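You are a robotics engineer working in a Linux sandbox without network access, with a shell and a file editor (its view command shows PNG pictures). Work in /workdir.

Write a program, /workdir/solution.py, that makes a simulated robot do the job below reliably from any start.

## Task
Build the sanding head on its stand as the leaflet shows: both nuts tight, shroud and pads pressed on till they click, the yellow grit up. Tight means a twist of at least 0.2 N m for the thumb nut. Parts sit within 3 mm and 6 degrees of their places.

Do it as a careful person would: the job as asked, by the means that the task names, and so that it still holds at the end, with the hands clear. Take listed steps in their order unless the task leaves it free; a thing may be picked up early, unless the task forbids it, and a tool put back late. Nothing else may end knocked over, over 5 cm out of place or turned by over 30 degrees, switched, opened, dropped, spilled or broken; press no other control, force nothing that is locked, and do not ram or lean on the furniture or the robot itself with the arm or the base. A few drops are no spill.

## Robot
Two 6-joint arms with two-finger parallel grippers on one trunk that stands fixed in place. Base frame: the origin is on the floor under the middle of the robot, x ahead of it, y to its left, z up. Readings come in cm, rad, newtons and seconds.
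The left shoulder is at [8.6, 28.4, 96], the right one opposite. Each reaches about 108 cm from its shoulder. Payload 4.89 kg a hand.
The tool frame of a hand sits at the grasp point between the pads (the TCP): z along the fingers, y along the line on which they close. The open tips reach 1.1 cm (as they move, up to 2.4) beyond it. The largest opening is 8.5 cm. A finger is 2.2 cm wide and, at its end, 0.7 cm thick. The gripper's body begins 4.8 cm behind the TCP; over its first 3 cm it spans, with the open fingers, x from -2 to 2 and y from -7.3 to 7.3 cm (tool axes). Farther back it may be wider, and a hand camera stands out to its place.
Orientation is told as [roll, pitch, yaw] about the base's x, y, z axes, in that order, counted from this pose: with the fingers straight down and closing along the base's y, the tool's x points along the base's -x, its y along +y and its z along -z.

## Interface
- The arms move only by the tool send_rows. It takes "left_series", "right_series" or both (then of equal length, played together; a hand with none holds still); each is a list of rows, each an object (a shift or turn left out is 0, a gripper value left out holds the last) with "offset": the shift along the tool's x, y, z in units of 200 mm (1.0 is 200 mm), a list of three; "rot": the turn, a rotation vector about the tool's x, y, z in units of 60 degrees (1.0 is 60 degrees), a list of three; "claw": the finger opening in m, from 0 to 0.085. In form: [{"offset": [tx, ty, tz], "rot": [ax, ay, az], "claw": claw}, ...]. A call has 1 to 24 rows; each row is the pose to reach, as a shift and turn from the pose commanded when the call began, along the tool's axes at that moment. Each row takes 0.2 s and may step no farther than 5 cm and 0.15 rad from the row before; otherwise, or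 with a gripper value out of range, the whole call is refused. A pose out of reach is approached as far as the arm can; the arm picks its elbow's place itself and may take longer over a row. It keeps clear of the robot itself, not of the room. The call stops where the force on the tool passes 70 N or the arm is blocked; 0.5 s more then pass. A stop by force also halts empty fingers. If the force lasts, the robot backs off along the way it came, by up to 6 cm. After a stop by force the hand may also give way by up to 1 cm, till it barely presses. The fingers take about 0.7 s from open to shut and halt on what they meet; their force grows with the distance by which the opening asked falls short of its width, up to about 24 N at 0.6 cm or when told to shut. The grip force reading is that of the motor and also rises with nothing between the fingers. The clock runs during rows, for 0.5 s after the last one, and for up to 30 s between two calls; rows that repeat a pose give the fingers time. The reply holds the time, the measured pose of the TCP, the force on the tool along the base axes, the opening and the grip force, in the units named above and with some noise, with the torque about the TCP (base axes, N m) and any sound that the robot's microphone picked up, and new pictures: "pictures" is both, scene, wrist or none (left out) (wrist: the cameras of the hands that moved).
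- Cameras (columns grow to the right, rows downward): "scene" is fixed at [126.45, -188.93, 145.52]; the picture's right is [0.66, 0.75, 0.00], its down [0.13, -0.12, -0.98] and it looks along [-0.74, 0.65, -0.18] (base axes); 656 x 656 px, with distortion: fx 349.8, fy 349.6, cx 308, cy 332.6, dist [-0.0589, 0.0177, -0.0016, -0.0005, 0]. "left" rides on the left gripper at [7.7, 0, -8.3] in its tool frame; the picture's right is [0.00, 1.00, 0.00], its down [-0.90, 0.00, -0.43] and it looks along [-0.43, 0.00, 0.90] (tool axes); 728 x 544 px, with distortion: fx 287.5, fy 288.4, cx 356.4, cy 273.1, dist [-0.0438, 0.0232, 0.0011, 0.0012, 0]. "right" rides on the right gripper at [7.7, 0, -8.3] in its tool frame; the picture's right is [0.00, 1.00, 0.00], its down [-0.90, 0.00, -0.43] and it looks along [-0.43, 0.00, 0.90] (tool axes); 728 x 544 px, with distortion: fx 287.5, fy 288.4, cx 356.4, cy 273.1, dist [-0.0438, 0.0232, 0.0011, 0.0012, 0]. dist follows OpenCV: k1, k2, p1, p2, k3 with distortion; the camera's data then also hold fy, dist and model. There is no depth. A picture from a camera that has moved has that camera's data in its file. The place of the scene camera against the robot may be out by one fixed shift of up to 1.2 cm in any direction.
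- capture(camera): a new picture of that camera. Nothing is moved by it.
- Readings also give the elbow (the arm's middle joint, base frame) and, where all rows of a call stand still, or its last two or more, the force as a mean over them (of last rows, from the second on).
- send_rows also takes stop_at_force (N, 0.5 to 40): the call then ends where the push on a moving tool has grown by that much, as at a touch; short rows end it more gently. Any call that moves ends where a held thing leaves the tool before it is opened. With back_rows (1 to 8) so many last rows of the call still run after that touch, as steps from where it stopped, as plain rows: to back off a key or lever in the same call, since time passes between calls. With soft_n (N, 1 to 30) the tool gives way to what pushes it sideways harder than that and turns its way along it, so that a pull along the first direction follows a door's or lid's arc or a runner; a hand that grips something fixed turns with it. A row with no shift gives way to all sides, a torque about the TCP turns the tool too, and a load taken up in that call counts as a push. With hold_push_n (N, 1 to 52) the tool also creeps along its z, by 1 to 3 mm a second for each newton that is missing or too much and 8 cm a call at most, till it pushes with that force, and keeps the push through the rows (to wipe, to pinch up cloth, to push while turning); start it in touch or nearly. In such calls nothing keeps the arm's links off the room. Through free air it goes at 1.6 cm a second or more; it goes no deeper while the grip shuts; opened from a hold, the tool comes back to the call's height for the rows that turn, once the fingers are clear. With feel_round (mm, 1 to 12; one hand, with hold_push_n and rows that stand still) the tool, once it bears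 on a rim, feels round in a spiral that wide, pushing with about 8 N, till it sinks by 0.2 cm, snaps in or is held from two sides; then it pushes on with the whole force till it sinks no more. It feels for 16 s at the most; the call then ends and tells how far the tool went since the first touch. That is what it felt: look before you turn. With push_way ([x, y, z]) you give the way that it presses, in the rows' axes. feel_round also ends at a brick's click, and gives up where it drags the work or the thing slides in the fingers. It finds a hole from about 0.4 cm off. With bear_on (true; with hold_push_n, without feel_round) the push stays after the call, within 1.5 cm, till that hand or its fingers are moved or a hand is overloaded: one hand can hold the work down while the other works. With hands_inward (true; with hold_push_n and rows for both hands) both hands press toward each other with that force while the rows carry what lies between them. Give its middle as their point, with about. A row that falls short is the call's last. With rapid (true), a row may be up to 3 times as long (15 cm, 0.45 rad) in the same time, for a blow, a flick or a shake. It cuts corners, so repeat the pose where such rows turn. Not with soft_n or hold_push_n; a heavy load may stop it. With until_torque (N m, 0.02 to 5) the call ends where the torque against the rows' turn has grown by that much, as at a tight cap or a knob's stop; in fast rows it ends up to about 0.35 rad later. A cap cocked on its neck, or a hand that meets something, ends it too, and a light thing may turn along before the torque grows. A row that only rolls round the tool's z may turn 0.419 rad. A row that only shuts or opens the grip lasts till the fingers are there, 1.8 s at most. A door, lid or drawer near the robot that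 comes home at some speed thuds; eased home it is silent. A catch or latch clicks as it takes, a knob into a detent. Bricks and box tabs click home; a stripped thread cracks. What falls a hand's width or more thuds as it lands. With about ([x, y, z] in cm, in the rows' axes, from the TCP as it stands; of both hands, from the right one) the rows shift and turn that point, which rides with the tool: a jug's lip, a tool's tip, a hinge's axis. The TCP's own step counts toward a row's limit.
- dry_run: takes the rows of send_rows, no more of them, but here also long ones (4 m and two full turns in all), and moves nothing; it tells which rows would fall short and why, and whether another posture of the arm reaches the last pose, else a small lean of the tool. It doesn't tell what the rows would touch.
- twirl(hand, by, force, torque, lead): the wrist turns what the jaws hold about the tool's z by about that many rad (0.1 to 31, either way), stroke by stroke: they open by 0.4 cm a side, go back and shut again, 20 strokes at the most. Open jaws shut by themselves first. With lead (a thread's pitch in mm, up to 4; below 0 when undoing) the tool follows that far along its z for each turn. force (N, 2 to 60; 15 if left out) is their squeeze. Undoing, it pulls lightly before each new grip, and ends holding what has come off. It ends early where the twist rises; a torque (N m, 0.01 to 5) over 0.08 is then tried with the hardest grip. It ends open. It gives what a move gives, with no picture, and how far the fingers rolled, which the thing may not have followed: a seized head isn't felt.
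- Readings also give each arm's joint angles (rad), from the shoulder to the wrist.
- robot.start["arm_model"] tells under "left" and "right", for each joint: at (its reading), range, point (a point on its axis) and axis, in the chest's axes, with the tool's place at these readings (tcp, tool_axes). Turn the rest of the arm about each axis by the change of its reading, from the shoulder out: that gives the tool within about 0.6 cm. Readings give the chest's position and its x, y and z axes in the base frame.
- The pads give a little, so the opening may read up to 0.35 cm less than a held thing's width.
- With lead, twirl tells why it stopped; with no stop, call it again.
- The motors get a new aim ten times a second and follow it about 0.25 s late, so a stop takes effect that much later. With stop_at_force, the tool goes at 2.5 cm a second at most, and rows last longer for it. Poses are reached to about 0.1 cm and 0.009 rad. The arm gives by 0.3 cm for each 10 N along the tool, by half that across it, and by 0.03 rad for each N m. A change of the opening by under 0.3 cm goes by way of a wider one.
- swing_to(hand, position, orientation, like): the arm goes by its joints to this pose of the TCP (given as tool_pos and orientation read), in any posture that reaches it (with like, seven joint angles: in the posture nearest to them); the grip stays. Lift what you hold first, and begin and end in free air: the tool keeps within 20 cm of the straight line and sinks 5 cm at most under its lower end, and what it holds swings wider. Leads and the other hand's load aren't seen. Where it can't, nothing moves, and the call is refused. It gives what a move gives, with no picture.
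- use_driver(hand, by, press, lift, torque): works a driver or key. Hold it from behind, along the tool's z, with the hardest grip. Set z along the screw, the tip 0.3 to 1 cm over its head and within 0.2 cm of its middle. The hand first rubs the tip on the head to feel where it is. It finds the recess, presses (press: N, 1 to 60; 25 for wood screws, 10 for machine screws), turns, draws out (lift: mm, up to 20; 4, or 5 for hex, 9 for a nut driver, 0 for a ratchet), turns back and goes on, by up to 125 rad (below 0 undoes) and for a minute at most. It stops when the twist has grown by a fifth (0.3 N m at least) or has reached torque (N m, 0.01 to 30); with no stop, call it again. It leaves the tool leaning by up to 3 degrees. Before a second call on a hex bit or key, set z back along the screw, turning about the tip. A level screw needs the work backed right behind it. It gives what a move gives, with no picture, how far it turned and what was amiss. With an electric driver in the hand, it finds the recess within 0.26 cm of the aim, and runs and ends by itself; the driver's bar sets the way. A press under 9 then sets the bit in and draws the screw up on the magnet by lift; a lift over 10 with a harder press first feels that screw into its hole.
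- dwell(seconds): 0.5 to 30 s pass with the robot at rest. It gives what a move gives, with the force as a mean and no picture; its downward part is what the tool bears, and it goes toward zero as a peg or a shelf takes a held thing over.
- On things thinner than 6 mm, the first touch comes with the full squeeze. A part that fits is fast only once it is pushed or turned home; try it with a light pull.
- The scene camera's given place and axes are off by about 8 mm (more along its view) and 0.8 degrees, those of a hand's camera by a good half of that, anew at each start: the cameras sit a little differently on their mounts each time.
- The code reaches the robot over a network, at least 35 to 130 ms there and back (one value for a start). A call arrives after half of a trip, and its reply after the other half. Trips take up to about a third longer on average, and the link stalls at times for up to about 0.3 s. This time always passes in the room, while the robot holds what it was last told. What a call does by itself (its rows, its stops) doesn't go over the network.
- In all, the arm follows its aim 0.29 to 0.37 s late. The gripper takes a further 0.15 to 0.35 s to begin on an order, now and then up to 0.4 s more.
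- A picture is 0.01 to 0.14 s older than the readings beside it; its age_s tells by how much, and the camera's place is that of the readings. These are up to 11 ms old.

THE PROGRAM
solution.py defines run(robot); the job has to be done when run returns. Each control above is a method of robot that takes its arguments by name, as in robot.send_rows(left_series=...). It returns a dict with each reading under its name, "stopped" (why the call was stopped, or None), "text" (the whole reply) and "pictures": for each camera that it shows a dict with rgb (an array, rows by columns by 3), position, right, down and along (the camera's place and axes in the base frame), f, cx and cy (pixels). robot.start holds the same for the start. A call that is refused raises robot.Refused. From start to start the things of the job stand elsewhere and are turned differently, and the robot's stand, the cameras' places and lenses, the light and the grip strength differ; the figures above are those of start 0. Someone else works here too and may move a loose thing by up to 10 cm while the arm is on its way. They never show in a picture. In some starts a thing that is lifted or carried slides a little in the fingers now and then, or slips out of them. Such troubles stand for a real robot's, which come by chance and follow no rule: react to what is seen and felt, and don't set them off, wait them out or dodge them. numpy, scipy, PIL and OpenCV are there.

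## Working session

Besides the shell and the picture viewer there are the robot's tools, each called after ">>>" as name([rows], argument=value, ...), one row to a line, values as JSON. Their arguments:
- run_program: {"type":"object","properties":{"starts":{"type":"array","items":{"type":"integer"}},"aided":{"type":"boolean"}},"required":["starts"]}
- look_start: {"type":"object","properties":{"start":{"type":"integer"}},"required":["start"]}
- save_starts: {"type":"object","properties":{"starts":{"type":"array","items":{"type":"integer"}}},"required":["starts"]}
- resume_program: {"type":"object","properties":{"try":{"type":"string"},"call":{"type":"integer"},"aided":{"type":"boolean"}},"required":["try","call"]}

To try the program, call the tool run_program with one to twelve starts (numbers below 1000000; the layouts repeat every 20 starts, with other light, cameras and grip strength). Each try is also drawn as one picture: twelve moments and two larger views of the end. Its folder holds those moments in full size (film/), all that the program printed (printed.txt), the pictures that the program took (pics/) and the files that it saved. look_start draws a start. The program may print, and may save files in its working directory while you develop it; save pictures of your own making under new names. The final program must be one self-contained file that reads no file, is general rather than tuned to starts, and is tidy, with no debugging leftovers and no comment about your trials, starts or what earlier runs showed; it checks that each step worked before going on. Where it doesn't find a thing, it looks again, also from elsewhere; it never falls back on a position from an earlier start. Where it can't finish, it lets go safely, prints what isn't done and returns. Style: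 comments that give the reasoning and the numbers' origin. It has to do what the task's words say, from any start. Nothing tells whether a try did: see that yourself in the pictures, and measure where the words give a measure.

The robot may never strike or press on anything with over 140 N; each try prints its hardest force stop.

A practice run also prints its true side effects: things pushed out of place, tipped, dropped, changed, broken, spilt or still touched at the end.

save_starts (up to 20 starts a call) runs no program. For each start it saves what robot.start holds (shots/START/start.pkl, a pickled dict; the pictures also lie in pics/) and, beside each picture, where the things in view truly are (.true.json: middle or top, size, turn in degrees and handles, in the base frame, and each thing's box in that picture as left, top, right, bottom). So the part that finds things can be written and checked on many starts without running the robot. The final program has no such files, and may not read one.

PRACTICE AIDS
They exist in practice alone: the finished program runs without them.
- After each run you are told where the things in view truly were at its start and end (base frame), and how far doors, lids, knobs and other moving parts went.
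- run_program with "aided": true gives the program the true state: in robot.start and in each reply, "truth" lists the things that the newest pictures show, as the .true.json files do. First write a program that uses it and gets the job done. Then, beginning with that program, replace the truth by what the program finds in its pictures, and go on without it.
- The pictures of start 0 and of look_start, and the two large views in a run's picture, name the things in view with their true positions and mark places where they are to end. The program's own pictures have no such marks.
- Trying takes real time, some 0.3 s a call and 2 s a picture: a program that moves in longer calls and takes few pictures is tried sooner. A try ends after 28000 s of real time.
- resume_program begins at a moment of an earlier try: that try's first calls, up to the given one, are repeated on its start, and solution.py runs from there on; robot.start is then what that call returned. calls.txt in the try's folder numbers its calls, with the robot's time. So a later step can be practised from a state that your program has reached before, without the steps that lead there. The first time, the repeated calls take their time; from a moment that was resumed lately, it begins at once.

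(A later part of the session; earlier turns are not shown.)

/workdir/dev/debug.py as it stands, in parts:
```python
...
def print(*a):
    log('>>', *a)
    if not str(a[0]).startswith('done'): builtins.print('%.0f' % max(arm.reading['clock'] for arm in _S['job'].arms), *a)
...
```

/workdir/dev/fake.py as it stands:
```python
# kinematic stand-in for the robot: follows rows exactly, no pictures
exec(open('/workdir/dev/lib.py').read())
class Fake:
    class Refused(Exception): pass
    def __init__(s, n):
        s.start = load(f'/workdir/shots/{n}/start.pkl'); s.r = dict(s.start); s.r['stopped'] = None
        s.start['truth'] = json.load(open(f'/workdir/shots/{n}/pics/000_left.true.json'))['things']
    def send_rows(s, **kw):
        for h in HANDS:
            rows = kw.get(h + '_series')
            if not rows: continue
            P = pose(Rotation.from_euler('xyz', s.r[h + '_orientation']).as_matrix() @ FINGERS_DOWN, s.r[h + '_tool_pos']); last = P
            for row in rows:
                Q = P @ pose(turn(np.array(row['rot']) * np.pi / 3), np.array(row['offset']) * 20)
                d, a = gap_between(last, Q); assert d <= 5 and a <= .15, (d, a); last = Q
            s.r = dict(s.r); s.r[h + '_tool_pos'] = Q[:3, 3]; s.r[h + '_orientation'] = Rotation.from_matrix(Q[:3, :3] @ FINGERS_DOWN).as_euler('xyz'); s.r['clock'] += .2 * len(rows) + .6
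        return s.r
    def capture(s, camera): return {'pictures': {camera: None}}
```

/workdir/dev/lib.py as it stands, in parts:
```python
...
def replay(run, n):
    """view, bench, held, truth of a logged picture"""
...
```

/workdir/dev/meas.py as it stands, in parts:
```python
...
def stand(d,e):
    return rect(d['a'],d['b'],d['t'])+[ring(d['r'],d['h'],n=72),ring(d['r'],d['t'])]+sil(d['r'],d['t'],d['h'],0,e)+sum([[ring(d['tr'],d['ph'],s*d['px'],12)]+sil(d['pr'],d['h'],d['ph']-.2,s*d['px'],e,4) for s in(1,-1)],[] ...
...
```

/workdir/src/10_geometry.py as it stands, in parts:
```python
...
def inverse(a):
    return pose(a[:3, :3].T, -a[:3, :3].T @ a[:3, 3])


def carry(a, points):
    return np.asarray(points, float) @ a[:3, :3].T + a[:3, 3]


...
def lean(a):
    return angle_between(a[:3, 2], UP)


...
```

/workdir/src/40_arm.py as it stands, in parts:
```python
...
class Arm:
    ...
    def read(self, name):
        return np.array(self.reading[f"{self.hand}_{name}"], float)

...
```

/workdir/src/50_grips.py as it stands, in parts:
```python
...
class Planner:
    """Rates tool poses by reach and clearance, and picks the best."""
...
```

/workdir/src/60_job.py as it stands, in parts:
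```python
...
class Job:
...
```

>>> run_program(starts=[6,12,0,2], aided=true)

```text
start 6: the program ran to its end; ended at 508 s after 268 calls; force stops 0; side effects: none; picture: runs/013_start6/film.png
truly, at the start (base frame, cm): adapter plate middle [48.4, 19.4, 78.1], turned 45.0 degrees; air motor middle [40.8, 28.6, 80.6], turned 51.0 degrees; rubber buffer middle [42.1, -0.8, 75.1], turned 28.0 degrees; rubber buffer middle [64.8, -17.5, 75.1], turned 62.0 degrees; dust fan middle [76.8, 4.2, 75.8], turned -11.0 degrees; thumb nut middle [66.5, 17.2, 76.0], turned -144.0 degrees; thumb nut middle [62.0, 23.3, 76.0], turned -166.0 degrees; dust shroud middle [85.1, -1.3, 76.5], turned 9.0 degrees; backing pad middle [73.5, -5.7, 75.9], turned -45.0 degrees; abrasive pad middle [67.5, -11.7, 76.5], turned -45.0 degrees; leaflet middle [71.6, 37.1, 87.3], turned -53.0 degrees; wrist stand middle [59.0, 8.8, 77.7], turned -45.0 degrees; sanding head kit board middle [59.0, 8.8, 75.0], turned -45.0 degrees
truly, at the end (base frame, cm): adapter plate middle [58.1, 8.1, 82.8], turned -48.0 degrees; air motor middle [56.9, 7.2, 86.6], turned -48.0 degrees; rubber buffer middle [53.9, 13.1, 82.2], turned 46.0 degrees; rubber buffer middle [62.5, 3.3, 82.2], turned 68.0 degrees; dust fan middle [76.8, 4.2, 75.8], turned -11.0 degrees; thumb nut middle [61.8, 2.7, 85.0], turned -102.0 degrees; thumb nut middle [62.0, 23.2, 76.0], turned -166.0 degrees; dust shroud middle [85.0, -1.4, 76.5], turned 9.0 degrees; backing pad middle [73.5, -5.7, 75.9], turned -45.0 degrees; abrasive pad middle [67.5, -11.7, 76.5], turned -45.0 degrees; leaflet middle [71.6, 37.1, 87.3], turned -53.0 degrees
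truly, parts that move: sander head turns from 0 (shut) to 70 (open) degrees: -0 at the start, -0 to -0 on the way, -0 at the end; forearm link turns from 0 (shut) to 90 (open) degrees: -0 at the start, -0 to -0 on the way, -0 at the end
210 trouble: the air motor isn't where it was
438 trouble: the fingers have missed the nut
452 trouble: a finger met something by the thumb nut
465 trouble: a finger met something by the thumb nut
478 trouble: a finger met something by the thumb nut
491 trouble: a finger met something by the thumb nut
504 trouble: a finger met something by the thumb nut
504 Giving up: it has failed six times. Not done: tighten the thumb nut, fit the thumb nut, tighten the thumb nut, fit the dust fan, fit the dust shroud, press the dust shroud, fit the backing pad, press the backing pad, fit the abrasive pad, press the abrasive pad.
END undone 10 clock 508 cpu 62 calls 211 pics 57

start 12: the program ran to its end; ended at 515 s after 277 calls; force stops 0; side effects: none; picture: runs/013_start12/film.png
truly, at the start (base frame, cm): adapter plate middle [48.4, 19.4, 78.1], turned 45.0 degrees; air motor middle [33.9, 24.3, 80.6], turned 60.0 degrees; rubber buffer middle [75.1, 4.2, 76.3], turned -5.0 degrees; rubber buffer middle [63.6, -16.1, 75.1], turned 135.0 degrees; dust fan middle [68.9, 12.4, 75.8], turned 65.0 degrees; thumb nut middle [47.4, 2.9, 76.0], turned 51.0 degrees; thumb nut middle [63.9, 18.8, 76.0], turned -151.0 degrees; dust shroud middle [86.0, -3.1, 76.5], turned -102.0 degrees; backing pad middle [54.5, -2.2, 75.9], turned 137.0 degrees; abrasive pad middle [67.5, -11.7, 76.5], turned -45.0 degrees; wrist stand middle [59.0, 8.8, 77.7], turned -45.0 degrees; leaflet middle [85.1, 24.9, 87.3], turned -49.0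 degrees; sanding head kit board middle [59.0, 8.8, 75.0], turned -45.0 degrees
truly, at the end (base frame, cm): adapter plate middle [60.7, 9.3, 82.1], turned -107.0 degrees; air motor middle [60.7, 9.3, 86.2], turned -107.0 degrees; rubber buffer middle [58.9, 3.1, 81.5], turned -71.0 degrees; dust fan middle [68.9, 12.4, 75.8], turned 65.0 degrees; thumb nut middle [47.4, 2.9, 76.0], turned 51.0 degrees; thumb nut middle [58.9, 3.1, 84.5], turned -8.0 degrees; dust shroud middle [86.0, -3.1, 76.5], turned -102.0 degrees; backing pad middle [54.5, -2.2, 75.9], turned 137.0 degrees; abrasive pad middle [67.5, -11.7, 76.5], turned -45.0 degrees
403 trouble: the fingers have missed the nut
424 trouble: the fingers have missed the nut
445 trouble: the fingers have missed the nut
467 trouble: the fingers have missed the nut
489 trouble: the fingers have missed the nut
511 trouble: the fingers have missed the nut
511 Giving up: it has failed six times. Not done: tighten the thumb nut, fit the thumb nut, tighten the thumb nut, fit the dust fan, fit the dust shroud, press the dust shroud, fit the backing pad, press the backing pad, fit the abrasive pad, press the abrasive pad.
END undone 10 clock 515 cpu 61 calls 220 pics 57

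start 0: the program ran to its end; ended at 1428 s after 876 calls; force stops 0; side effects: none; picture: runs/013_start0/film.png
truly, at the start (base frame, cm): adapter plate middle [48.7, 21.1, 78.1], turned 26.0 degrees; air motor middle [43.8, 38.8, 79.4], turned 74.0 degrees; rubber buffer middle [61.8, -11.6, 75.1], turned 118.0 degrees; rubber buffer middle [41.9, 7.3, 75.1], turned -92.0 degrees; dust fan middle [78.5, 11.6, 75.8], turned -11.0 degrees; thumb nut middle [60.9, 25.2, 76.0], turned -64.0 degrees; thumb nut middle [48.4, 9.5, 76.0], turned -73.0 degrees; dust shroud middle [88.6, -5.1, 76.1], turned 139.0 degrees; backing pad middle [77.1, -2.1, 75.9], turned -45.0 degrees; abrasive pad middle [71.1, -8.1, 76.5], turned -45.0 degrees; leaflet middle [80.6, 35.4, 87.3], turned -47.0 degrees; wrist stand middle [62.6, 12.4, 77.7], turned -45.0 degrees; sanding head kit board middle [62.6, 12.4, 75.0], turned -45.0 degrees
truly, at the end (base frame, cm): adapter plate middle [63.3, 13.2, 82.8], turned -50.0 degrees; air motor middle [64.4, 14.2, 86.6], turned -50.0 degrees; rubber buffer middle [67.3, 8.1, 82.2], turned 131.0 degrees; dust fan middle [78.4, 11.6, 75.8], turned -11.0 degrees; thumb nut middle [68.0, 8.7, 84.7], turned -12.0 degrees; thumb nut middle [59.8, 18.7, 85.1], turned -160.0 degrees; dust shroud middle [52.6, 34.8, 76.5], turned -123.0 degrees; backing pad middle [77.0, -2.1, 75.9], turned -45.0 degrees; abrasive pad middle [71.0, -8.1, 76.5], turned -45.0 degrees
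truly, parts that move: sander head turns from 0 (shut) to 70 (open) degrees: -0 at the start, -0 to -0 on the way, -0 at the end
228 trouble: the adapter plate doesn't go on
665 trouble: the fingers have missed the nut
732 trouble: the thumb nut stands 0.08 cm high and 0.31 cm aside
863 trouble: the thumb nut stands 0.07 cm high and 0.26 cm aside
1175 trouble: the thumb nut stands 0.07 cm high and 0.23 cm aside
1225 nut twisted to 0.32 N m
1361 trouble: the fingers have missed the nut
1374 trouble: a finger met something by the thumb nut
1386 trouble: a finger met something by the thumb nut
1399 trouble: a finger met something by the thumb nut
1412 trouble: a finger met something by the thumb nut
1424 trouble: a finger met something by the thumb nut
1424 Giving up: it has failed six times. Not done: tighten the thumb nut, fit the dust fan, fit the dust shroud, press the dust shroud, fit the backing pad, press the backing pad, fit the abrasive pad, press the abrasive pad.
END undone 8 clock 1428 cpu 75 calls 792 pics 84

start 2: the program ran to its end; ended at 986 s after 632 calls; force stops 0; side effects: none; picture: runs/013_start2/film.png
truly, at the start (base frame, cm): adapter plate middle [50.4, 8.4, 78.1], turned 30.0 degrees; air motor middle [39.5, 13.7, 79.9], turned 53.0 degrees; rubber buffer middle [43.4, -4.2, 75.1], turned -175.0 degrees; rubber buffer middle [50.1, 18.6, 76.3], turned 149.0 degrees; dust fan middle [59.1, -22.6, 74.6], turned 150.0 degrees; thumb nut middle [66.3, -29.8, 74.8], turned 75.0 degrees; thumb nut middle [79.6, -9.9, 76.0], turned 120.0 degrees; dust shroud middle [85.1, -17.8, 76.5], turned 156.0 degrees; backing pad middle [75.1, 1.7, 75.9], turned -49.0 degrees; abrasive pad middle [74.6, -25.8, 76.5], turned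 -45.0 degrees; leaflet middle [79.8, 20.2, 87.3], turned -42.0 degrees; wrist stand middle [66.1, -5.3, 77.7], turned -45.0 degrees; sanding head kit board middle [66.1, -5.3, 75.0], turned -45.0 degrees
truly, at the end (base frame, cm): adapter plate middle [66.1, -5.1, 82.1], turned -47.0 degrees; air motor middle [66.1, -5.1, 86.2], turned -47.0 degrees; rubber buffer middle [70.5, -9.9, 81.5], turned -140.0 degrees; rubber buffer middle [61.7, -0.4, 81.5], turned 129.0 degrees; dust fan middle [59.1, -22.6, 74.6], turned 150.0 degrees; thumb nut middle [65.7, -14.3, 76.0], turned 89.0 degrees; thumb nut middle [70.5, -9.9, 84.2], turned 93.0 degrees; dust shroud middle [85.1, -17.8, 76.5], turned 156.0 degrees; backing pad middle [75.1, 1.7, 75.9], turned -49.0 degrees; abrasive pad middle [74.6, -25.8, 76.5], turned -45.0 degrees
truly, parts that move: sander head turns from 0 (shut) to 70 (open) degrees: -0 at the start, -0 to -0 on the way, -0 at the end
182 trouble: the adapter plate doesn't go on
682 trouble: the thumb nut stands 0.27 cm high and 0.06 cm aside
937 nut twisted to 0.34 N m
956 trouble: the right hand didn't arrive: stopped in row 11 (right hand): the held thing left the tool; the commanded pose is now the measured one
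962 trouble: no hand can get at the thumb nut
969 trouble: no hand can get at the thumb nut
973 trouble: no hand can get at the thumb nut
977 trouble: no hand can get at the thumb nut
981 trouble: no hand can get at the thumb nut
981 Giving up: it has failed six times. Not done: fit the thumb nut, tighten the thumb nut, fit the dust fan, fit the dust shroud, press the dust shroud, fit the backing pad, press the backing pad, fit the abrasive pad, press the abrasive pad.
END undone 9 clock 986 cpu 64 calls 564 pics 68
```

```bash
cd /workdir; for s in 6 12; do echo == $s; awk '/tighten/{f=1} f' runs/013_start$s/log.txt | cut -c1-170 | head -32; done
```

```text
== 6
 299.7   59 tighten
 299.7   59   grip thumb nut straight ('left', 'lean 0 yaw -165')
 315.1   59      l 9 [True, 0.25] err [-0.05  0.05  0.02] z 86.97 F [-1.2  2.   0.2] T [ 0.01 -0.02 -0.01] gap 2.62  
 320.9   59      l 9 [True, 0.25] err [-0.03  0.03 -0.01] z 86.84 F [-1.6  2.1  0.4] T [ 0.02 -0.03  0.03] gap 2.47  
 326.6   59      l 9 [True, 0.25] err [ 0.02 -0.06  0.01] z 86.87 F [ 0.  -1.3  0.5] T [-0.01  0.03  0.02] gap 2.62  
 332.5   59      l 9 [True, 0.25] err [-0.07  0.07  0.  ] z 86.83 F [-0.9  4.4  0.3] T [0.03 0.02 0.01] gap 2.48  
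 338.2   59      l 9 [True, 0.25] err [ 0.03 -0.02  0.  ] z 86.78 F [ 0.7 -0.7  0.2] T [0.04 0.01 0.05] gap 2.61  
 343.9   59      l 9 [True, 0.25] err [0.   0.06 0.01] z 86.78 F [ 0.3  1.8 -0.8] T [ 0.02  0.02 -0.01] gap 2.49  
 349.8   59      l 9 [True, 0.25] err [0.05 0.04 0.02] z 86.76 F [ 0.  -1.3  0.9] T [0.01 0.02 0.06] gap 2.58  
 355.8   59      l 9 [True, 0.25] err [-0.06  0.04  0.02] z 86.70 F [ 0.7  0.7 -0.6] T [-0.01  0.01  0.06] gap 2.43  
 361.6   59      l 9 [True, 0.25] err [0.01 0.06 0.01] z 86.69 F [0.1 0.2 0. ] T [-0.01  0.01  0.03] gap 2.6  
 367.3   59      l 9 [True, 0.25] err [0.01 0.07 0.02] z 86.65 F [-1.2  2.5  0.3] T [ 0.03 -0.01  0.06] gap 2.48  
 373.2   59      l 9 [True, 0.25] err [0.02 0.01 0.04] z 86.73 F [-0.8  0.9  2.2] T [-0.02 -0.01  0.03] gap 2.59  
 379.4   59      l 9 [True, 0.25] err [-0.1   0.02 -0.15] z 86.53 F [-0.8  0.9  2.9] T [0.01 0.03 0.03] gap 2.46  
 385.1   59      l 9 [True, 0.25] err [-0.15 -0.1  -0.2 ] z 86.53 F [-0.4  0.3  2.5] T [0.04 0.01 0.02] gap 2.62  
 391.3   59      l 9 [True, 0.25] err [ 0.31 -0.31 -0.01] z 86.74 F [12.4 -7.8  9.2] T [-0.06 -0.16  0.04] gap 2.47  
 396.7   59      l 9 [True, 0.25] err [0.23 0.21 0.24] z 86.94 F [1.8 3.3 0.6] T [ 0.08 -0.09 -0.04] gap 2.21 STOP 4 (left hand): torque 
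 397.9   59      l 2 [True] err [-0.04 -0.02  0.07] z 87.01 F [1.4 4.1 1.4] T [0.06 0.   0.  ] gap 2.2  
 399.0   59      l 2 [True] err [-0.02 -0.03  0.08] z 87.02 F [-0.6  2.9 -0.3] T [0.08 0.02 0.02] gap 2.2  
 400.2   59      l 2 [True] err [ 0.   -0.06  0.09] z 87.03 F [1.  1.4 2. ] T [ 0.07  0.02 -0.04] gap 2.2  
 401.4   59      l 2 [True] err [ 0.   -0.05  0.11] z 87.05 F [2.6 0.2 2.8] T [-0.02  0.04  0.05] gap 2.2  
 402.6   59      l 2 [True] err [-0.02 -0.07  0.13] z 87.07 F [2.9 1.  3. ] T [0.03 0.   0.06] gap 2.19  
 403.9   59      l 2 [True] err [ 0.   -0.1   0.13] z 87.07 F [2.3 1.5 3.7] T [0.03 0.05 0.06] gap 2.19  
 410.2   59      l 9 [True, 0.25] err [-0.12  0.17 -0.03] z 86.52 F [-1.6  5.8  4.3] T [0.24 0.09 0.01] gap 2.5  
 416.3   59      l 9 [True, 0.25] err [-0.19 -0.1  -0.1 ] z 86.52 F [ 1.2 -0.4  0.3] T [-0.23 -0.14 -0.04] gap 2.61 STOP 7 (left hand): torque 
 417.4   59      l 2 [True] err [ 0.01 -0.01  0.  ] z 86.52 F [ 0.3  0.  -0.4] T [-0.21 -0.1   0.03] gap 2.61  
 418.6   59      l 2 [True] err [ 0.   -0.01  0.  ] z 86.52 F [-0.6  0.3 -0.4] T [-0.16 -0.06  0.05] gap 2.61  
 419.8   59      l 2 [True] err [ 0.   -0.01  0.  ] z 86.52 F [ 0.4  0.  -0.6] T [-0.22 -0.08  0.07] gap 2.61  
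 420.9   59      l 2 [True] err [ 0.   -0.01  0.02] z 86.54 F [-0.4  1.3 -1.5] T [-0.21 -0.13  0.04] gap 2.61  
 422.1   59      l 2 [True] err [-0.01  0.    0.02] z 86.54 F [-1.   1.4 -0.4] T [-0.07 -0.03  0.04] gap 2.61  
 423.3   59      l 2 [True] err [-0.01  0.    0.02] z 86.54 F [0.4 0.3 0.6] T [-0.04  0.03  0.04] gap 2.61  
 429.3   59      l 9 [True, 0.25] err [-0.02 -0.09 -0.02] z 86.49 F [ 1.3 -2.6  2.6] T [0.05 0.01 0.01] gap 2.56  
== 12
 298.9   58 tighten
 298.9   59   grip thumb nut straight ('left', 'lean 0 yaw -165')
 313.9   59      l 9 [True, 0.25] err [-0.05  0.1   0.02] z 86.98 F [-2.1  2.4  0.2] T [0.01 0.03 0.04] gap 2.62  
 319.6   59      l 9 [True, 0.25] err [-0.07 -0.01  0.04] z 86.94 F [0.1 2.1 0.3] T [ 0.   -0.01 -0.01] gap 2.47  
 325.0   59      l 9 [True, 0.25] err [ 0.09 -0.01  0.01] z 86.90 F [ 1.6 -2.5  0.5] T [ 0.05 -0.01  0.  ] gap 2.62  
 330.7   59      l 9 [True, 0.25] err [-0.01 -0.04 -0.  ] z 86.85 F [ 0.8 -0.9  0.2] T [ 0.   -0.03 -0.01] gap 2.46  
 336.3   59      l 9 [True, 0.25] err [-0.04  0.04  0.01] z 86.82 F [0.2 0.2 0.5] T [0.02 0.03 0.03] gap 2.59  
 342.1   59      l 9 [True, 0.25] err [0.   0.02 0.02] z 86.84 F [ 0.2 -0.2  0.6] T [-0.02 -0.01  0.02] gap 2.46  
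 347.8   59      l 9 [True, 0.25] err [-0.02  0.02  0.  ] z 86.76 F [0.  1.5 0.1] T [0.01 0.05 0.05] gap 2.6  
 353.4   59      l 9 [True, 0.25] err [-0.02  0.04  0.04] z 86.75 F [-1.3  0.9  0.5] T [-0.04 -0.04 -0.01] gap 2.49  
 358.9   59      l 9 [True, 0.25] err [-0.01  0.01  0.02] z 86.75 F [-0.9  0.5  0.1] T [0.06 0.03 0.03] gap 2.59  
 364.4   59      l 9 [True, 0.25] err [ 0.01 -0.04  0.02] z 86.70 F [ 0.5 -0.1 -0.5] T [0.   0.03 0.03] gap 2.47  
 370.0   59      l 9 [True, 0.25] err [-0.01 -0.    0.02] z 86.68 F [-0.8  0.6  2.7] T [0.04 0.02 0.02] gap 2.59  
 375.4   59      l 9 [True, 0.25] err [-0.05  0.03 -0.09] z 86.58 F [0.  0.  0.1] T [-0.01  0.03 -0.01] gap 2.48  
 380.9   59      l 9 [True, 0.25] err [-0.13 -0.03 -0.13] z 86.54 F [0.  0.4 2.8] T [0.05 0.03 0.01] gap 2.6  
 386.4   59      l 9 [True, 0.25] err [-0.05 -0.11 -0.05] z 86.59 F [-0.4 -1.2  5.5] T [-0.1  -0.05  0.02] gap 2.48  
 393.4   59      l 9 [True, 0.25] err [ 0.38 -0.44  0.28] z 87.01 F [ 14.5 -12.8  11.5] T [-0.16 -0.11  0.03] gap 2.45  
 400.4   59      l 9 [True, 0.25] err [-0.21  0.05 -0.78] z 85.96 F [2.  1.8 0.2] T [ 0.01 -0.01 -0.02] gap 0.0  
 403.2   59 >> trouble: the fingers have missed the nut
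 403.2   59 recover
 403.2   59 take_stock
 407.1   59   stock 2 missing []
 407.1   59 tighten
 407.1   59   grip thumb nut straight ('left', 'lean 0 yaw 135')
 421.1   59      l 9 [True, 0.25] err [ 0.01 -0.06 -0.03] z 86.92 F [ 0.  -0.4  0.1] T [-0.03  0.    0.01] gap 0.0  
 424.0   59 >> trouble: the fingers have missed the nut
 424.0   59 recover
 424.0   59 take_stock
 427.8   60   stock 2 missing []
 427.8   60 tighten
 427.8   60   grip thumb nut straight ('left', 'lean 0 yaw 120')
 442.3   60      l 9 [True, 0.25] err [ 0.01  0.01 -0.07] z 86.93 F [0.2 0.  0.6] T [ 0.03 -0.02  0.  ] gap 0.01  
```

```bash
cd /workdir; for s in 0 2; do echo == $s; awk '/ insert$/{f=1} /done: fit the adapter/{exit} f' runs/013_start$s/log.txt | cut -c1-170 | grep -v "confirm\|grip " | awk 'NR<5 || NR>16'; grep -m3 "hold\|head" runs/013_start$s/log.txt | cut -c1-200; done; grep -h inserted runs/013*/log.txt
```

```text
== 0
 138.2   47 insert
 144.8   47      r 12 [True, 2.5] err [0.02 0.06 0.26] z 82.30 F [ 0.4  0.6 -3.5] T [-0.01  0.02  0.03] gap 5.0 STOP 11 (right hand): force 
 149.8   47      r 12 [True, 2.5] err [-0.02  0.03  0.08] z 82.12 F [ 0.1 -0.8 -3. ] T [ 0.01 -0.02  0.01] gap 5.0 STOP 12 (right hand): force 
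 154.5   47      r 9 [True, 2.5] err [-0.03 -0.01 -0.03] z 82.01 F [ 0.7  0.1 -2.7] T [ 0.01 -0.01  0.02] gap 5.0 STOP 9 (right hand): force 
 211.9   47      r 9 [True, 2.5] err [-0.08  0.05  0.46] z 82.50 F [-0.6  1.2 -2. ] T [-0.01 -0.05  0.01] gap 5.0 STOP 5 (right hand): force 
 216.9   47      r 11 [True, 2.5] err [-0.06 -0.1   0.45] z 82.49 F [ 0.2  0.6 -2.2] T [ 0.   -0.01  0.03] gap 5.0 STOP 7 (right hand): force 
 222.8   47      r 12 [True, 2.5] err [-0.04  0.03  0.35] z 82.39 F [-0.1  0.7 -2.4] T [-0.01  0.02  0.  ] gap 5.0 STOP 11 (right hand): force 
 227.3   47      r 11 [True, 2.5] err [-0.01  0.1   0.33] z 82.37 F [-1.8  1.6 -1.6] T [0.08 0.09 0.  ] gap 5.0 STOP 10 (right hand): force 
 228.5   47 >> trouble: the adapter plate doesn't go on
 228.5   47 recover
 228.5   47 lift
 230.4   47 set_down
 237.9   47      r 19 [2.5] err [-0.16 -0.04  1.03] z 77.52 F [-0.1  1.2 -2.8] T [-0.01 -0.02 -0.01] gap 5.0 STOP 11 (right hand): force 
 242.4   48 take
 256.2   49   hold 25 adapter plate False q 0.76 mid [-0.15  0.01 -0.5 ] axis [0.43 0.13] free [ 0.01  0.   -0.06] [0.47 0.11] ERR [ 0.09 -0.02 -0.2 ] tilt 0.4/0 yaw -30.
 256.2   49 lift
 258.6   49 line_up
 261.4   50   hold 26 adapter plate True q 0.67 mid [-0.16  0.   -0.5 ] axis [0.41 0.05] free [ 0.    0.   -0.03] [0.39 0.03] ERR [ 0.1  -0.06 -0.2 ] tilt 0.3/0 yaw -45.1
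 261.4   50   head True [26] stand [ 0.02 -0.06 -0.17]
 261.4   50 insert
 268.0   50      r 11 [True, 2.5] err [0.01 0.09 0.3 ] z 82.28 F [-0.3 -1.2 -1.5] T [-0.04 -0.03  0.01] gap 4.98 STOP 11 (right hand): force 
 274.8   50   inserted adapter plate right intool [ 0.02  0.01 -0.05] instand [-0.02  0.01  0.05]
 279.7   50   head True [27, 28] stand [-0.03 -0.06 -0.17]
 279.7   50   inspected adapter plate [0.01 0.02 0.  ] ERR [-0.02 -0.04 -0.17] tilt 0.0/0 yaw -45.1/-45.0
 132.2   47   hold 20 adapter plate False q 0.80 mid [ 0.07  0.03 -0.44] axis [-0.05  0.56] free [ 0.01  0.   -0.09] [0.22 0.5 ] ERR [ 0.03  0.05 -0.15] tilt 0.2/0 yaw 26.5/26.0
 138.2   47   hold 21 adapter plate True q 0.65 mid [ 0.05  0.02 -0.44] axis [0.34 0.82] free [ 0.01  0.   -0.06] [0.42 0.67] ERR [ 0.04 -0.09 -0.17] tilt 0.4/1 yaw -44.9/-45.0
 138.2   47   head True [21] stand [-0.03 -0.07 -0.17]
== 2
  95.2   39 insert
 101.5   39      l 11 [True, 2.5] err [ 0.08 -0.04  0.3 ] z 82.34 F [ 0.4  0.5 -3. ] T [-0.01  0.01 -0.02] gap 5.01 STOP 11 (left hand): force 
 105.6   39      l 9 [True, 2.5] err [ 0.03 -0.02  0.27] z 82.31 F [-0.1 -0.2 -2.6] T [ 0.   -0.01 -0.01] gap 5.01 STOP 8 (left hand): force 
 109.5   39      l 10 [True, 2.5] err [-0.07  0.    0.34] z 82.38 F [ 0.4  0.4 -3.4] T [-0.04 -0.01  0.02] gap 5.01 STOP 7 (left hand): force 
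 166.8   39      l 11 [True, 2.5] err [ 0.   -0.08  0.46] z 82.50 F [ 0.5  0.2 -2.3] T [ 0.01 -0.03  0.01] gap 5.01 STOP 7 (left hand): force 
 171.7   39      l 12 [True, 2.5] err [-0.06 -0.02  0.48] z 82.52 F [-0.3 -0.3 -2.5] T [0.05 0.01 0.01] gap 5.01 STOP 8 (left hand): force 
 176.9   39      l 12 [True, 2.5] err [0.   0.07 0.28] z 82.32 F [ 0.4  0.3 -2.5] T [-0.01  0.   -0.02] gap 5.01 STOP 10 (left hand): force 
 180.9   39      l 9 [True, 2.5] err [-0.02  0.01  0.31] z 82.35 F [-0.7 -0.2 -3.3] T [-0.02  0.01 -0.01] gap 5.01 STOP 8 (left hand): force 
 182.0   39 >> trouble: the adapter plate doesn't go on
 182.0   39 recover
 182.0   39 lift
 183.9   39 set_down
 189.4   39      l 19 [2.5] err [-0.1  -0.04  1.68] z 78.17 F [-0.1  0.6 -2.8] T [-0.03 -0.01  0.  ] gap 5.01 STOP 4 (left hand): force 
 194.0   39 take
 207.1   40   hold 21 adapter plate False q 0.68 mid [-0.06  0.03 -0.51] axis [0.04 0.06] free [ 0.01  0.01 -0.1 ] [0.16 0.06] ERR [-0.05  0.08 -0.21] tilt 0.1/0 yaw -29.
 207.1   40 lift
 209.4   40 line_up
 211.9   41   hold 22 adapter plate True q 0.66 mid [-0.07  0.03 -0.51] axis [ 0.02 -0.19] free [ 0.01  0.01 -0.08] [0.16 0.04] ERR [-0.06 -0.03 -0.26] tilt 0.1/0 yaw -44
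 211.9   41   head True [22] stand [-0.11  0.08 -0.2 ]
 211.9   41 insert
 217.8   41      l 11 [True, 2.5] err [ 0.1  -0.04  0.27] z 82.21 F [-0.7 -1.1 -2.9] T [-0.02  0.    0.01] gap 5.01 STOP 8 (left hand): force 
 221.9   41      l 11 [True, 2.5] err [-0.   -0.07  0.35] z 82.29 F [ 0.2 -0.3 -2.9] T [ 0.    0.04 -0.05] gap 5.01 STOP 8 (left hand): force 
 226.6   41      l 12 [True, 2.5] err [ 0.01 -0.    0.31] z 82.25 F [ 0.1 -1.1 -2.7] T [-0.01 -0.02  0.01] gap 5.01 STOP 11 (left hand): force 
 230.1   41      l 9 [True, 2.5] err [-0.09  0.07  0.46] z 82.40 F [ 0.5 -0.1 -4. ] T [ 0.02 -0.03 -0.01] gap 5.01 STOP 5 (left hand): force 
 235.4   41      l 12 [True, 2.5] err [0.   0.03 0.46] z 82.40 F [ 0.3  0.1 -4.1] T [0.02 0.   0.02] gap 5.01 STOP 10 (left hand): force 
 240.1   41      l 11 [True, 2.5] err [0.01 0.01 0.45] z 82.39 F [ 1.2 -0.1 -2. ] T [-0.02 -0.02 -0.01] gap 5.01 STOP 7 (left hand): force 
 245.2   41      l 12 [True, 2.5] err [-0.02 -0.05  0.47] z 82.41 F [ 0.  -0.7 -1.7] T [ 0.02 -0.06 -0.02] gap 5.01 STOP 9 (left hand): force 
 250.2   41      l 11 [True, 2.5] err [0.05 0.01 0.25] z 82.19 F [ 1.1  0.4 -2.4] T [-0.03 -0.03  0.02] gap 5.01 STOP 9 (left hand): force 
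 254.0   41      l 10 [True, 2.5] err [0.01 0.01 0.32] z 82.26 F [ 0.2 -0.4 -2.4] T [-0.02  0.03 -0.02] gap 5.01 STOP 7 (left hand): force 
 260.1   41      l 5 [True, 2.5] err [-0.01 -0.08  0.35] z 81.69 F [-0.8 -0.7 -2.5] T [-0.01  0.06 -0.02] gap 5.01 STOP 4 (left hand): force 
 263.2   41      l 2 [True, 2.5] err [-0.08 -0.09  0.11] z 82.05 F [-1.8 -2.3 -3.2] T [-0.01  0.05 -0.04] gap 5.01 STOP 2 (left hand): force 
 266.6   41      l 9 [True, 2.5] err [0.09 0.09 0.46] z 82.40 F [ 0.7  0.4 -3. ] T [ 0.02 -0.05  0.03] gap 5.01 STOP 5 (left hand): force 
 271.1   41      l 12 [True, 2.5] err [-0.01  0.01  0.46] z 82.40 F [ 0.6  0.  -2.2] T [-0.05  0.03  0.03] gap 5.01 STOP 10 (left hand): force 
 275.0   41      l 11 [True, 2.5] err [-0.05 -0.    0.45] z 82.39 F [ 0.4  0.  -1.8] T [ 0.02  0.02 -0.04] gap 5.01 STOP 8 (left hand): force 
 282.5   41   inserted adapter plate left intool [-0.12  0.07 -0.03] instand [0.12 0.07 0.03]
 287.4   41   head True [23, 24] stand [-0.07  0.05 -0.2 ]
 287.4   41   inspected adapter plate [0.01 0.02 0.  ] ERR [-0.06  0.08 -0.2 ] tilt 0.0/0 yaw -44.6/-45.0
  89.6   38   hold 16 adapter plate False q 0.77 mid [-0.15  0.04 -0.41] axis [-0.08  0.18] free [ 0.01 -0.   -0.09] [0.23 0.16] ERR [-0.09  0.11 -0.2 ] tilt 0.1/0 yaw 30.5/30.0
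  95.2   39   hold 17 adapter plate True q 0.62 mid [-0.17  0.03 -0.41] axis [0.19 0.23] free [ 0.01  0.01 -0.08] [0.32 0.17] ERR [-0.04  0.01 -0.2 ] tilt 0.5/0 yaw -44.8/-45.0
  95.2   39   head True [17] stand [-0.07  0.05 -0.2 ]
 274.8   50   inserted adapter plate right intool [ 0.02  0.01 -0.05] instand [-0.02  0.01  0.05]
 362.0   53   inserted rubber buffer right intool [-0.22 -0.03 -0.01] instand [0.16 0.15 0.01]
 401.3   56   inserted rubber buffer right intool [-0.19  0.08  0.05] instand [ 0.03  0.2  -0.05]
 449.4   58   inserted air motor left intool [-0.   -0.02 -0.02] instand [ 0.   -0.02  0.02]
 490.4   63   inserted thumb nut left intool [ 0.08  0.   -0.75] instand [ 0.07 -0.04  0.75]
1259.8   71   inserted thumb nut left intool [-0.02 -0.05 -0.75] instand [ 0.03 -0.05  0.75]
 107.6   42   inserted adapter plate left intool [-0.   -0.03 -0.12] instand [ 0.   -0.03  0.12]
 143.6   45   inserted rubber buffer left intool [-0.04  0.    0.  ] instand [ 0.04  0.   -0.  ]
 211.6   50   inserted rubber buffer left intool [-0.03  0.02 -0.02] instand [0.02 0.03 0.02]
 250.7   52   inserted air motor left intool [ 0.04  0.   -0.02] instand [-0.03  0.    0.02]
 293.5   58   inserted thumb nut left intool [ 0.01 -0.13 -0.73] instand [0.09 0.09 0.73]
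 282.5   41   inserted adapter plate left intool [-0.12  0.07 -0.03] instand [0.12 0.07 0.03]
 357.7   44   inserted rubber buffer left intool [-0.06  0.23  0.01] instand [ 0.18  0.15 -0.01]
 399.9   46   inserted rubber buffer left intool [-0.03  0.09  0.01] instand [ 0.04  0.08 -0.01]
 440.7   49   inserted air motor left intool [-0.02  0.12 -0.03] instand [0.02 0.12 0.03]
 485.7   54   inserted thumb nut right intool [ 0.07  0.07 -0.74] instand [ 0.01 -0.08  0.74]
 107.2   41   inserted adapter plate left intool [ 0.03  0.04 -0.04] instand [-0.03  0.04  0.04]
 156.9   43   inserted rubber buffer left intool [-0.06 -0.14 -0.02] instand [0.13 0.08 0.02]
 201.3   45   inserted rubber buffer left intool [-0.05 -0.07  0.04] instand [ 0.09 -0.   -0.04]
 251.9   53   inserted air motor left intool [ 0.07 -0.06 -0.13] instand [-0.06 -0.06  0.13]
 293.9   58   inserted thumb nut left intool [-0.   -0.1  -0.76] instand [0.07 0.08 0.76]
```

```bash
cd /workdir; awk '$1>=560 && $1<=700' runs/013_start2/log.txt | cut -c1-150 | tail -32; echo ...; awk '$1>=905' runs/013_start2/log.txt | cut -c1-190 | head -44
```

```text
 647.9   55      r 2 [True] err [ 0.02  0.02 -0.01] z 86.53 F [-1.5 -4.5  0.6] T [0.03 0.02 0.12] gap 2.45  
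 649.0   55      r 2 [True] err [ 0.04  0.03 -0.02] z 86.52 F [-1.7 -3.1  0.1] T [0.04 0.09 0.12] gap 2.45  
 650.1   55      r 2 [True] err [-0.03  0.02  0.02] z 86.56 F [-0.1 -3.1  0.3] T [0.16 0.08 0.17] gap 2.45  
 651.2   55      r 2 [True] err [0.02 0.05 0.02] z 86.56 F [-0.9 -2.4  0.2] T [0.12 0.06 0.19] gap 2.45  
 652.3   55      r 2 [True] err [-0.02  0.05  0.05] z 86.59 F [ 0.7 -3.2  1.2] T [0.11 0.   0.22] gap 2.45  
 653.4   55      r 2 [True] err [-0.03  0.06  0.06] z 86.60 F [-1.4 -2.8  2.4] T [0.2  0.19 0.18] gap 2.45  
 654.5   55      r 2 [True] err [-0.02  0.06  0.05] z 86.59 F [-2.5 -2.7  3.4] T [0.29 0.22 0.18] gap 2.45  
 655.6   55      r 2 [True] err [-0.04  0.05  0.05] z 86.59 F [-0.7 -1.4  3.4] T [0.31 0.14 0.17] gap 2.45  
 656.7   56      r 2 [True] err [-0.03  0.04  0.04] z 86.58 F [-1.1 -1.4  3.3] T [0.31 0.15 0.16] gap 2.45  
 657.8   56      r 2 [True] err [0.05 0.07 0.03] z 86.57 F [-0.9 -1.7  2.2] T [0.38 0.2  0.16] gap 2.45  
 658.9   56      r 2 [True] err [-0.02  0.07  0.09] z 86.63 F [-1.1 -0.6  3.6] T [0.39 0.2  0.18] gap 2.45  
 660.0   56      r 2 [True] err [0.   0.06 0.07] z 86.61 F [-0.2 -1.8  4.5] T [0.45 0.13 0.15] gap 2.45  
 661.1   56      r 2 [True] err [-0.02  0.04  0.06] z 86.60 F [-1.3 -1.5  2.2] T [0.28 0.17 0.14] gap 2.45  
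 662.2   56      r 2 [True] err [-0.02  0.04  0.05] z 86.59 F [-0.6 -1.5  2.7] T [0.38 0.06 0.16] gap 2.45  
 663.3   56      r 2 [True] err [-0.01  0.06  0.06] z 86.60 F [-0.5 -1.4  2.9] T [0.38 0.13 0.12] gap 2.45  
 664.4   56      r 2 [True] err [-0.05  0.04  0.05] z 86.59 F [-0.8 -1.3  0.3] T [0.24 0.07 0.08] gap 2.45  
 669.1   56      r 9 [True, 0.25] err [-0.03 -0.    0.17] z 86.38 F [ 1.4 -2.2 -1.8] T [ 0.06 -0.05  0.03] gap 2.49 STOP 5 (right hand): torque 
 670.2   56      r 2 [True] err [0.02 0.01 0.01] z 86.39 F [-0.1 -4.6 -0.8] T [0.04 0.04 0.19] gap 2.49  
 671.3   56      r 2 [True] err [0.03 0.03 0.02] z 86.40 F [ 0.1 -4.3  1.5] T [0.05 0.   0.19] gap 2.49  
 672.4   56      r 2 [True] err [0.02 0.02 0.02] z 86.40 F [-0.5 -2.7  1.6] T [0.19 0.06 0.19] gap 2.49  
 673.5   56      r 2 [True] err [-0.01  0.02  0.04] z 86.42 F [-0.2 -0.9  0.5] T [0.23 0.11 0.21] gap 2.49  
 674.6   56      r 2 [True] err [0.01 0.03 0.05] z 86.43 F [-2.8 -1.9  2.4] T [0.29 0.25 0.25] gap 2.49  
 675.6   56      r 2 [True] err [-0.05  0.01  0.07] z 86.45 F [-2.  -3.5  2.6] T [0.27 0.21 0.31] gap 2.49  
 676.8   56      r 2 [True] err [-0.03  0.04  0.1 ] z 86.48 F [-1.3 -0.4  1.4] T [0.37 0.03 0.42] gap 2.49  
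 681.7   56   head True [50, 51] stand [-0.07 -0.01 -0.2 ] | plate [-0.09  0.05 -0.2 ] | motor [-0.17  0.07 -0.15]
 681.7   56 >> trouble: the thumb nut stands 0.27 cm high and 0.06 cm aside
 681.7   56 recover
 681.7   56 take_stock
 686.0   56   stock 2 missing []
 686.0   56 tighten
 686.0   57   grip thumb nut straight ('right', 'lean 0 yaw -150')
 699.4   57      r 9 [True, 0.25] err [0.02 0.16 0.02] z 86.93 F [ 0.   0.5 -0.1] T [ 0.   -0.02 -0.04] gap 2.58  
...
 907.1   57      r 9 [True, 0.25] err [0.02 0.07 0.09] z 86.51 F [1.6 1.6 0.1] T [ 0.05  0.02 -0.23] gap 2.46 STOP 3 (right hand): torque 
 908.2   57      r 2 [True] err [-0.02 -0.03  0.  ] z 86.51 F [ 1.9  1.7 -0.5] T [-0.03  0.04 -0.03] gap 2.46  
 909.3   57      r 2 [True] err [-0.04 -0.05 -0.01] z 86.50 F [-1.6 -0.1 -1.1] T [-0.02 -0.02  0.1 ] gap 2.46  
 910.4   57      r 2 [True] err [-0.05 -0.05 -0.02] z 86.49 F [-0.7 -0.2 -0.2] T [0.   0.01 0.12] gap 2.46  
 911.5   57      r 2 [True] err [-0.05 -0.06 -0.02] z 86.49 F [ 0.5 -0.3 -0.8] T [0.07 0.01 0.14] gap 2.46  
 912.6   57      r 2 [True] err [-0.05 -0.06 -0.02] z 86.49 F [ 0.9 -0.6  0.5] T [0.03 0.01 0.24] gap 2.46  
 913.7   57      r 2 [True] err [-0.04 -0.06 -0.02] z 86.49 F [ 0.6 -0.2  0.3] T [ 0.   -0.01  0.3 ] gap 2.46  
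 914.8   57      r 2 [True] err [-0.03 -0.05 -0.03] z 86.48 F [ 0.  -0.1  3.1] T [0.31 0.06 0.23] gap 2.53  
 915.9   57      r 2 [True] err [-0.04 -0.06 -0.02] z 86.49 F [ 0.8 -0.8  0.5] T [0.29 0.12 0.21] gap 2.53  
 917.0   57      r 2 [True] err [-0.03 -0.05 -0.02] z 86.49 F [-0.2  0.1  0. ] T [0.04 0.01 0.28] gap 2.53  
 918.1   57      r 2 [True] err [-0.02 -0.05 -0.03] z 86.48 F [ 0.1  1.2 -0.1] T [ 0.04 -0.05  0.19] gap 2.53  
 919.2   57      r 2 [True] err [-0.03 -0.05 -0.02] z 86.49 F [ 0.4 -0.6 -0.8] T [0.31 0.09 0.24] gap 2.53  
 920.4   57      r 2 [True] err [-0.03 -0.06 -0.03] z 86.48 F [-0.1 -1.1  1.2] T [ 0.05 -0.03  0.11] gap 2.53  
 924.7   57      r 9 [True, 0.25] err [ 0.07 -0.02  0.11] z 86.49 F [ 1.8  2.4 -0.2] T [ 0.07  0.02 -0.12] gap 2.46 STOP 4 (right hand): torque 
 925.8   57      r 2 [True] err [-0.05 -0.07  0.01] z 86.50 F [ 0.3  1.1 -2.3] T [ 0.   -0.03 -0.09] gap 2.46  
 926.9   57      r 2 [True] err [-0.09 -0.09  0.  ] z 86.49 F [-0.4 -1.  -1.7] T [0.   0.04 0.06] gap 2.46  
 928.0   57      r 2 [True] err [-0.05 -0.07  0.  ] z 86.49 F [-1.  -0.1  0.2] T [0.   0.08 0.1 ] gap 2.46  
 929.0   57      r 2 [True] err [-0.08 -0.09  0.  ] z 86.49 F [-0.2 -0.5  0.8] T [ 0.   -0.02  0.2 ] gap 2.46  
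 930.1   57      r 2 [True] err [-0.1  -0.11 -0.01] z 86.48 F [-1.7 -3.   0.1] T [-0.03  0.02  0.24] gap 2.46  
 931.2   57      r 2 [True] err [-0.08 -0.09 -0.01] z 86.48 F [-2.2 -2.8 -2.6] T [-0.01  0.05  0.29] gap 2.46  
 932.4   57      r 2 [True] err [-0.13 -0.11  0.  ] z 86.49 F [-1.9 -0.7 -2.5] T [-0.03  0.04  0.34] gap 2.51  
 937.3   58   head True [54, 55] stand [-0.07  0.02 -0.2 ] | plate [-0.1   0.02 -0.2 ] | motor [-0.16  0.02 -0.15]
 937.3   58   inspected thumb nut [-0.09 -0.16  0.  ] ERR [-0.07 -0.01 -0.15] tilt 0.0/0 yaw -163.4/93.0
 937.3   58 >> nut twisted to 0.34 N m
 937.3   58 >> done: tighten the thumb nut
 937.3   58 take
 937.3   58   grip thumb nut straight ('right', 'lean 1 yaw -180')
 940.8   59   confirm thumb nut True 0.70 [56] ERR [-0.14  0.01 -0.15] tilt 0.0/0 yaw 82.3/75.0
 940.8   59   grip thumb nut straight ('right', 'lean 0 yaw 165')
 942.9   59   confirm thumb nut True 0.62 [56, 57] ERR [-0.1  -0.   -0.15] tilt 0.0/0 yaw 59.9/75.0
 942.9   59   grip thumb nut straight ('right', 'lean 0 yaw 165')
 950.6   60   hold 58 thumb nut False q 0.69 mid [-0.   -0.01  2.12] axis [-0.15 -0.25] free [ 0.01  0.   -0.01] [-0.29 -0.35] ERR [ 0.07  0.01 -0.15] tilt 0.3/0 yaw 59.9/75.0
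 950.6   60 lift
 952.9   60 line_up
 955.9   60      r 15 [] err [ 0.26 -0.97 14.12] z 103.09 F [ 0.4  0.5 -0.1] T [-0.01 -0.02 -0.01] gap 0.0 STOP 11 (right hand): the held thing left the tool thud
 955.9   60 >> trouble: the right hand didn't arrive: stopped in row 11 (right hand): the held thing left the tool; the commanded pose is now the measured one
 955.9   60 recover
 955.9   60 take_stock
 961.6   62   stock 2 missing []
 961.6   62 take
 961.6   62   grip thumb nut straight None
 961.6   62 take
 961.6   62   grip thumb nut pitched None
 961.6   62 >> trouble: no hand can get at the thumb nut
```

```bash
cd /workdir; cat > /tmp/a.py <<'EOF'
exec(open('/workdir/dev/fake.py').read())
v,B,h,tr=replay('013_start2',62)
print([(t['centre'],t['tilt']) for t in tr if t['name']=='thumb nut'])
job=Job(Fake(2)); job.bench=B; job.planner=Planner(B,job.arms)
for p in B.loose: print(p.shape.name,p.middle,np.degrees(lean(p.at)),carry(inverse(B.stand.at),p.middle))
EOF
python3 /tmp/a.py; awk '$1>=330 && $1<=402' runs/013_start0/log.txt | grep -A30 "hold.*True" | grep -v "confirm\|grip \|take\|lift\|line_up" | cut -c1-160;  awk '$1>=300 && $1<=358' runs/013_start2/log.txt | grep -A30 "hold.*True" | cut -c1-160
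```

```text
[([65.7, -14.3, 76.0], 0), ([70.5, -9.9, 84.2], 0)]
abrasive pad [ 74.565 -25.81   76.46 ] 0.5752875914167994 [20.748 -8.249  1.413]
dust shroud [ 85.152 -17.825  76.404] 0.44907077448702504 [22.392  4.91   1.358]
backing pad [75.059  1.734 75.825] 0.2572475147372185 [ 1.327 11.289  0.78 ]
dust fan [ 58.995 -22.624  74.648] 0.6945256573902252 [  7.618 -17.202  -0.401]
thumb nut [ 65.699 -14.565  76.016] 66.06845837051827 [ 6.504 -6.779  0.968]
 385.7   56   hold 38 rubber buffer True q 0.74 mid [-0.26  0.01  1.87] axis [ 0.69 -0.28] free [-0.01  0.    0.02] [ 0.67 -0.33] ERR [ 0.15  0.01 -0.17] tilt 0
 385.7   56   head True [38] stand [ 0.02 -0.02 -0.17] | plate [ 0.   -0.01 -0.17]
 385.7   56 insert
 401.3   56   inserted rubber buffer right intool [-0.19  0.08  0.05] instand [ 0.03  0.2  -0.05]
 305.5   43   hold 28 rubber buffer True q 0.71 mid [-0.04  0.03  1.98] axis [-0.29 -0.48] free [ 0.01  0.   -0.01] [-0.2  -0.65] ERR [-0.11 -0.06 -0.19] tilt 0
 305.5   43   head True [28] stand [-0.09  0.05 -0.2 ] | plate [-0.11  0.05 -0.2 ]
 307.6   44   hold 29 rubber buffer True q 0.63 mid [-0.04  0.03  1.98] axis [-0.24 -0.65] free [ 0.01 -0.   -0.01] [-0.2  -0.76] ERR [-0.06 -0.11 -0.21] tilt 0
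 307.6   44   head True [29] stand [-0.08  0.04 -0.2 ] | plate [-0.09  0.04 -0.2 ]
 307.6   44 insert
 313.5   44      l 10 [True, 2.5] err [-0.08 -0.01  0.43] z 87.91 F [ 0.  -0.5  0.8] T [-0.01  0.02  0.01] gap 2.2 STOP 8 (left hand): force 
 317.5   44      l 11 [True, 2.5] err [ 0.03 -0.04  0.38] z 87.86 F [ 0.2 -0.6  0.4] T [0.   0.02 0.01] gap 2.2 STOP 8 (left hand): force 
 322.2   44      l 12 [True, 2.5] err [-0.02 -0.    0.35] z 87.83 F [-0.1 -0.3 -0.6] T [0.   0.01 0.  ] gap 2.2 STOP 11 (left hand): force 
 326.6   44      l 11 [True, 2.5] err [0.05 0.02 0.37] z 87.85 F [ 0.  -0.2  1.2] T [ 0.01 -0.01  0.02] gap 2.2 STOP 10 (left hand): force 
 330.7   44      l 12 [True, 2.5] err [ 0.06 -0.01  0.41] z 87.89 F [-0.2  0.8  0.1] T [0.01 0.02 0.02] gap 2.2 STOP 9 (left hand): force 
 335.0   44      l 12 [True, 2.5] err [-0.06  0.02  0.43] z 87.91 F [0.8 0.2 0.7] T [ 0.01 -0.01 -0.01] gap 2.2 STOP 9 (left hand): force 
 339.4   44      l 12 [True, 2.5] err [ 0.01 -0.05  0.41] z 87.89 F [-0.9  0.5  0.4] T [ 0.01 -0.04 -0.03] gap 2.2 STOP 10 (left hand): force 
 344.0   44      l 12 [True, 2.5] err [-0.04 -0.    0.43] z 87.91 F [-0.2  0.6  0.9] T [ 0.   -0.02 -0.02] gap 2.2 STOP 10 (left hand): force 
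 357.7   44   inserted rubber buffer left intool [-0.06  0.23  0.01] instand [ 0.18  0.15 -0.01]
```

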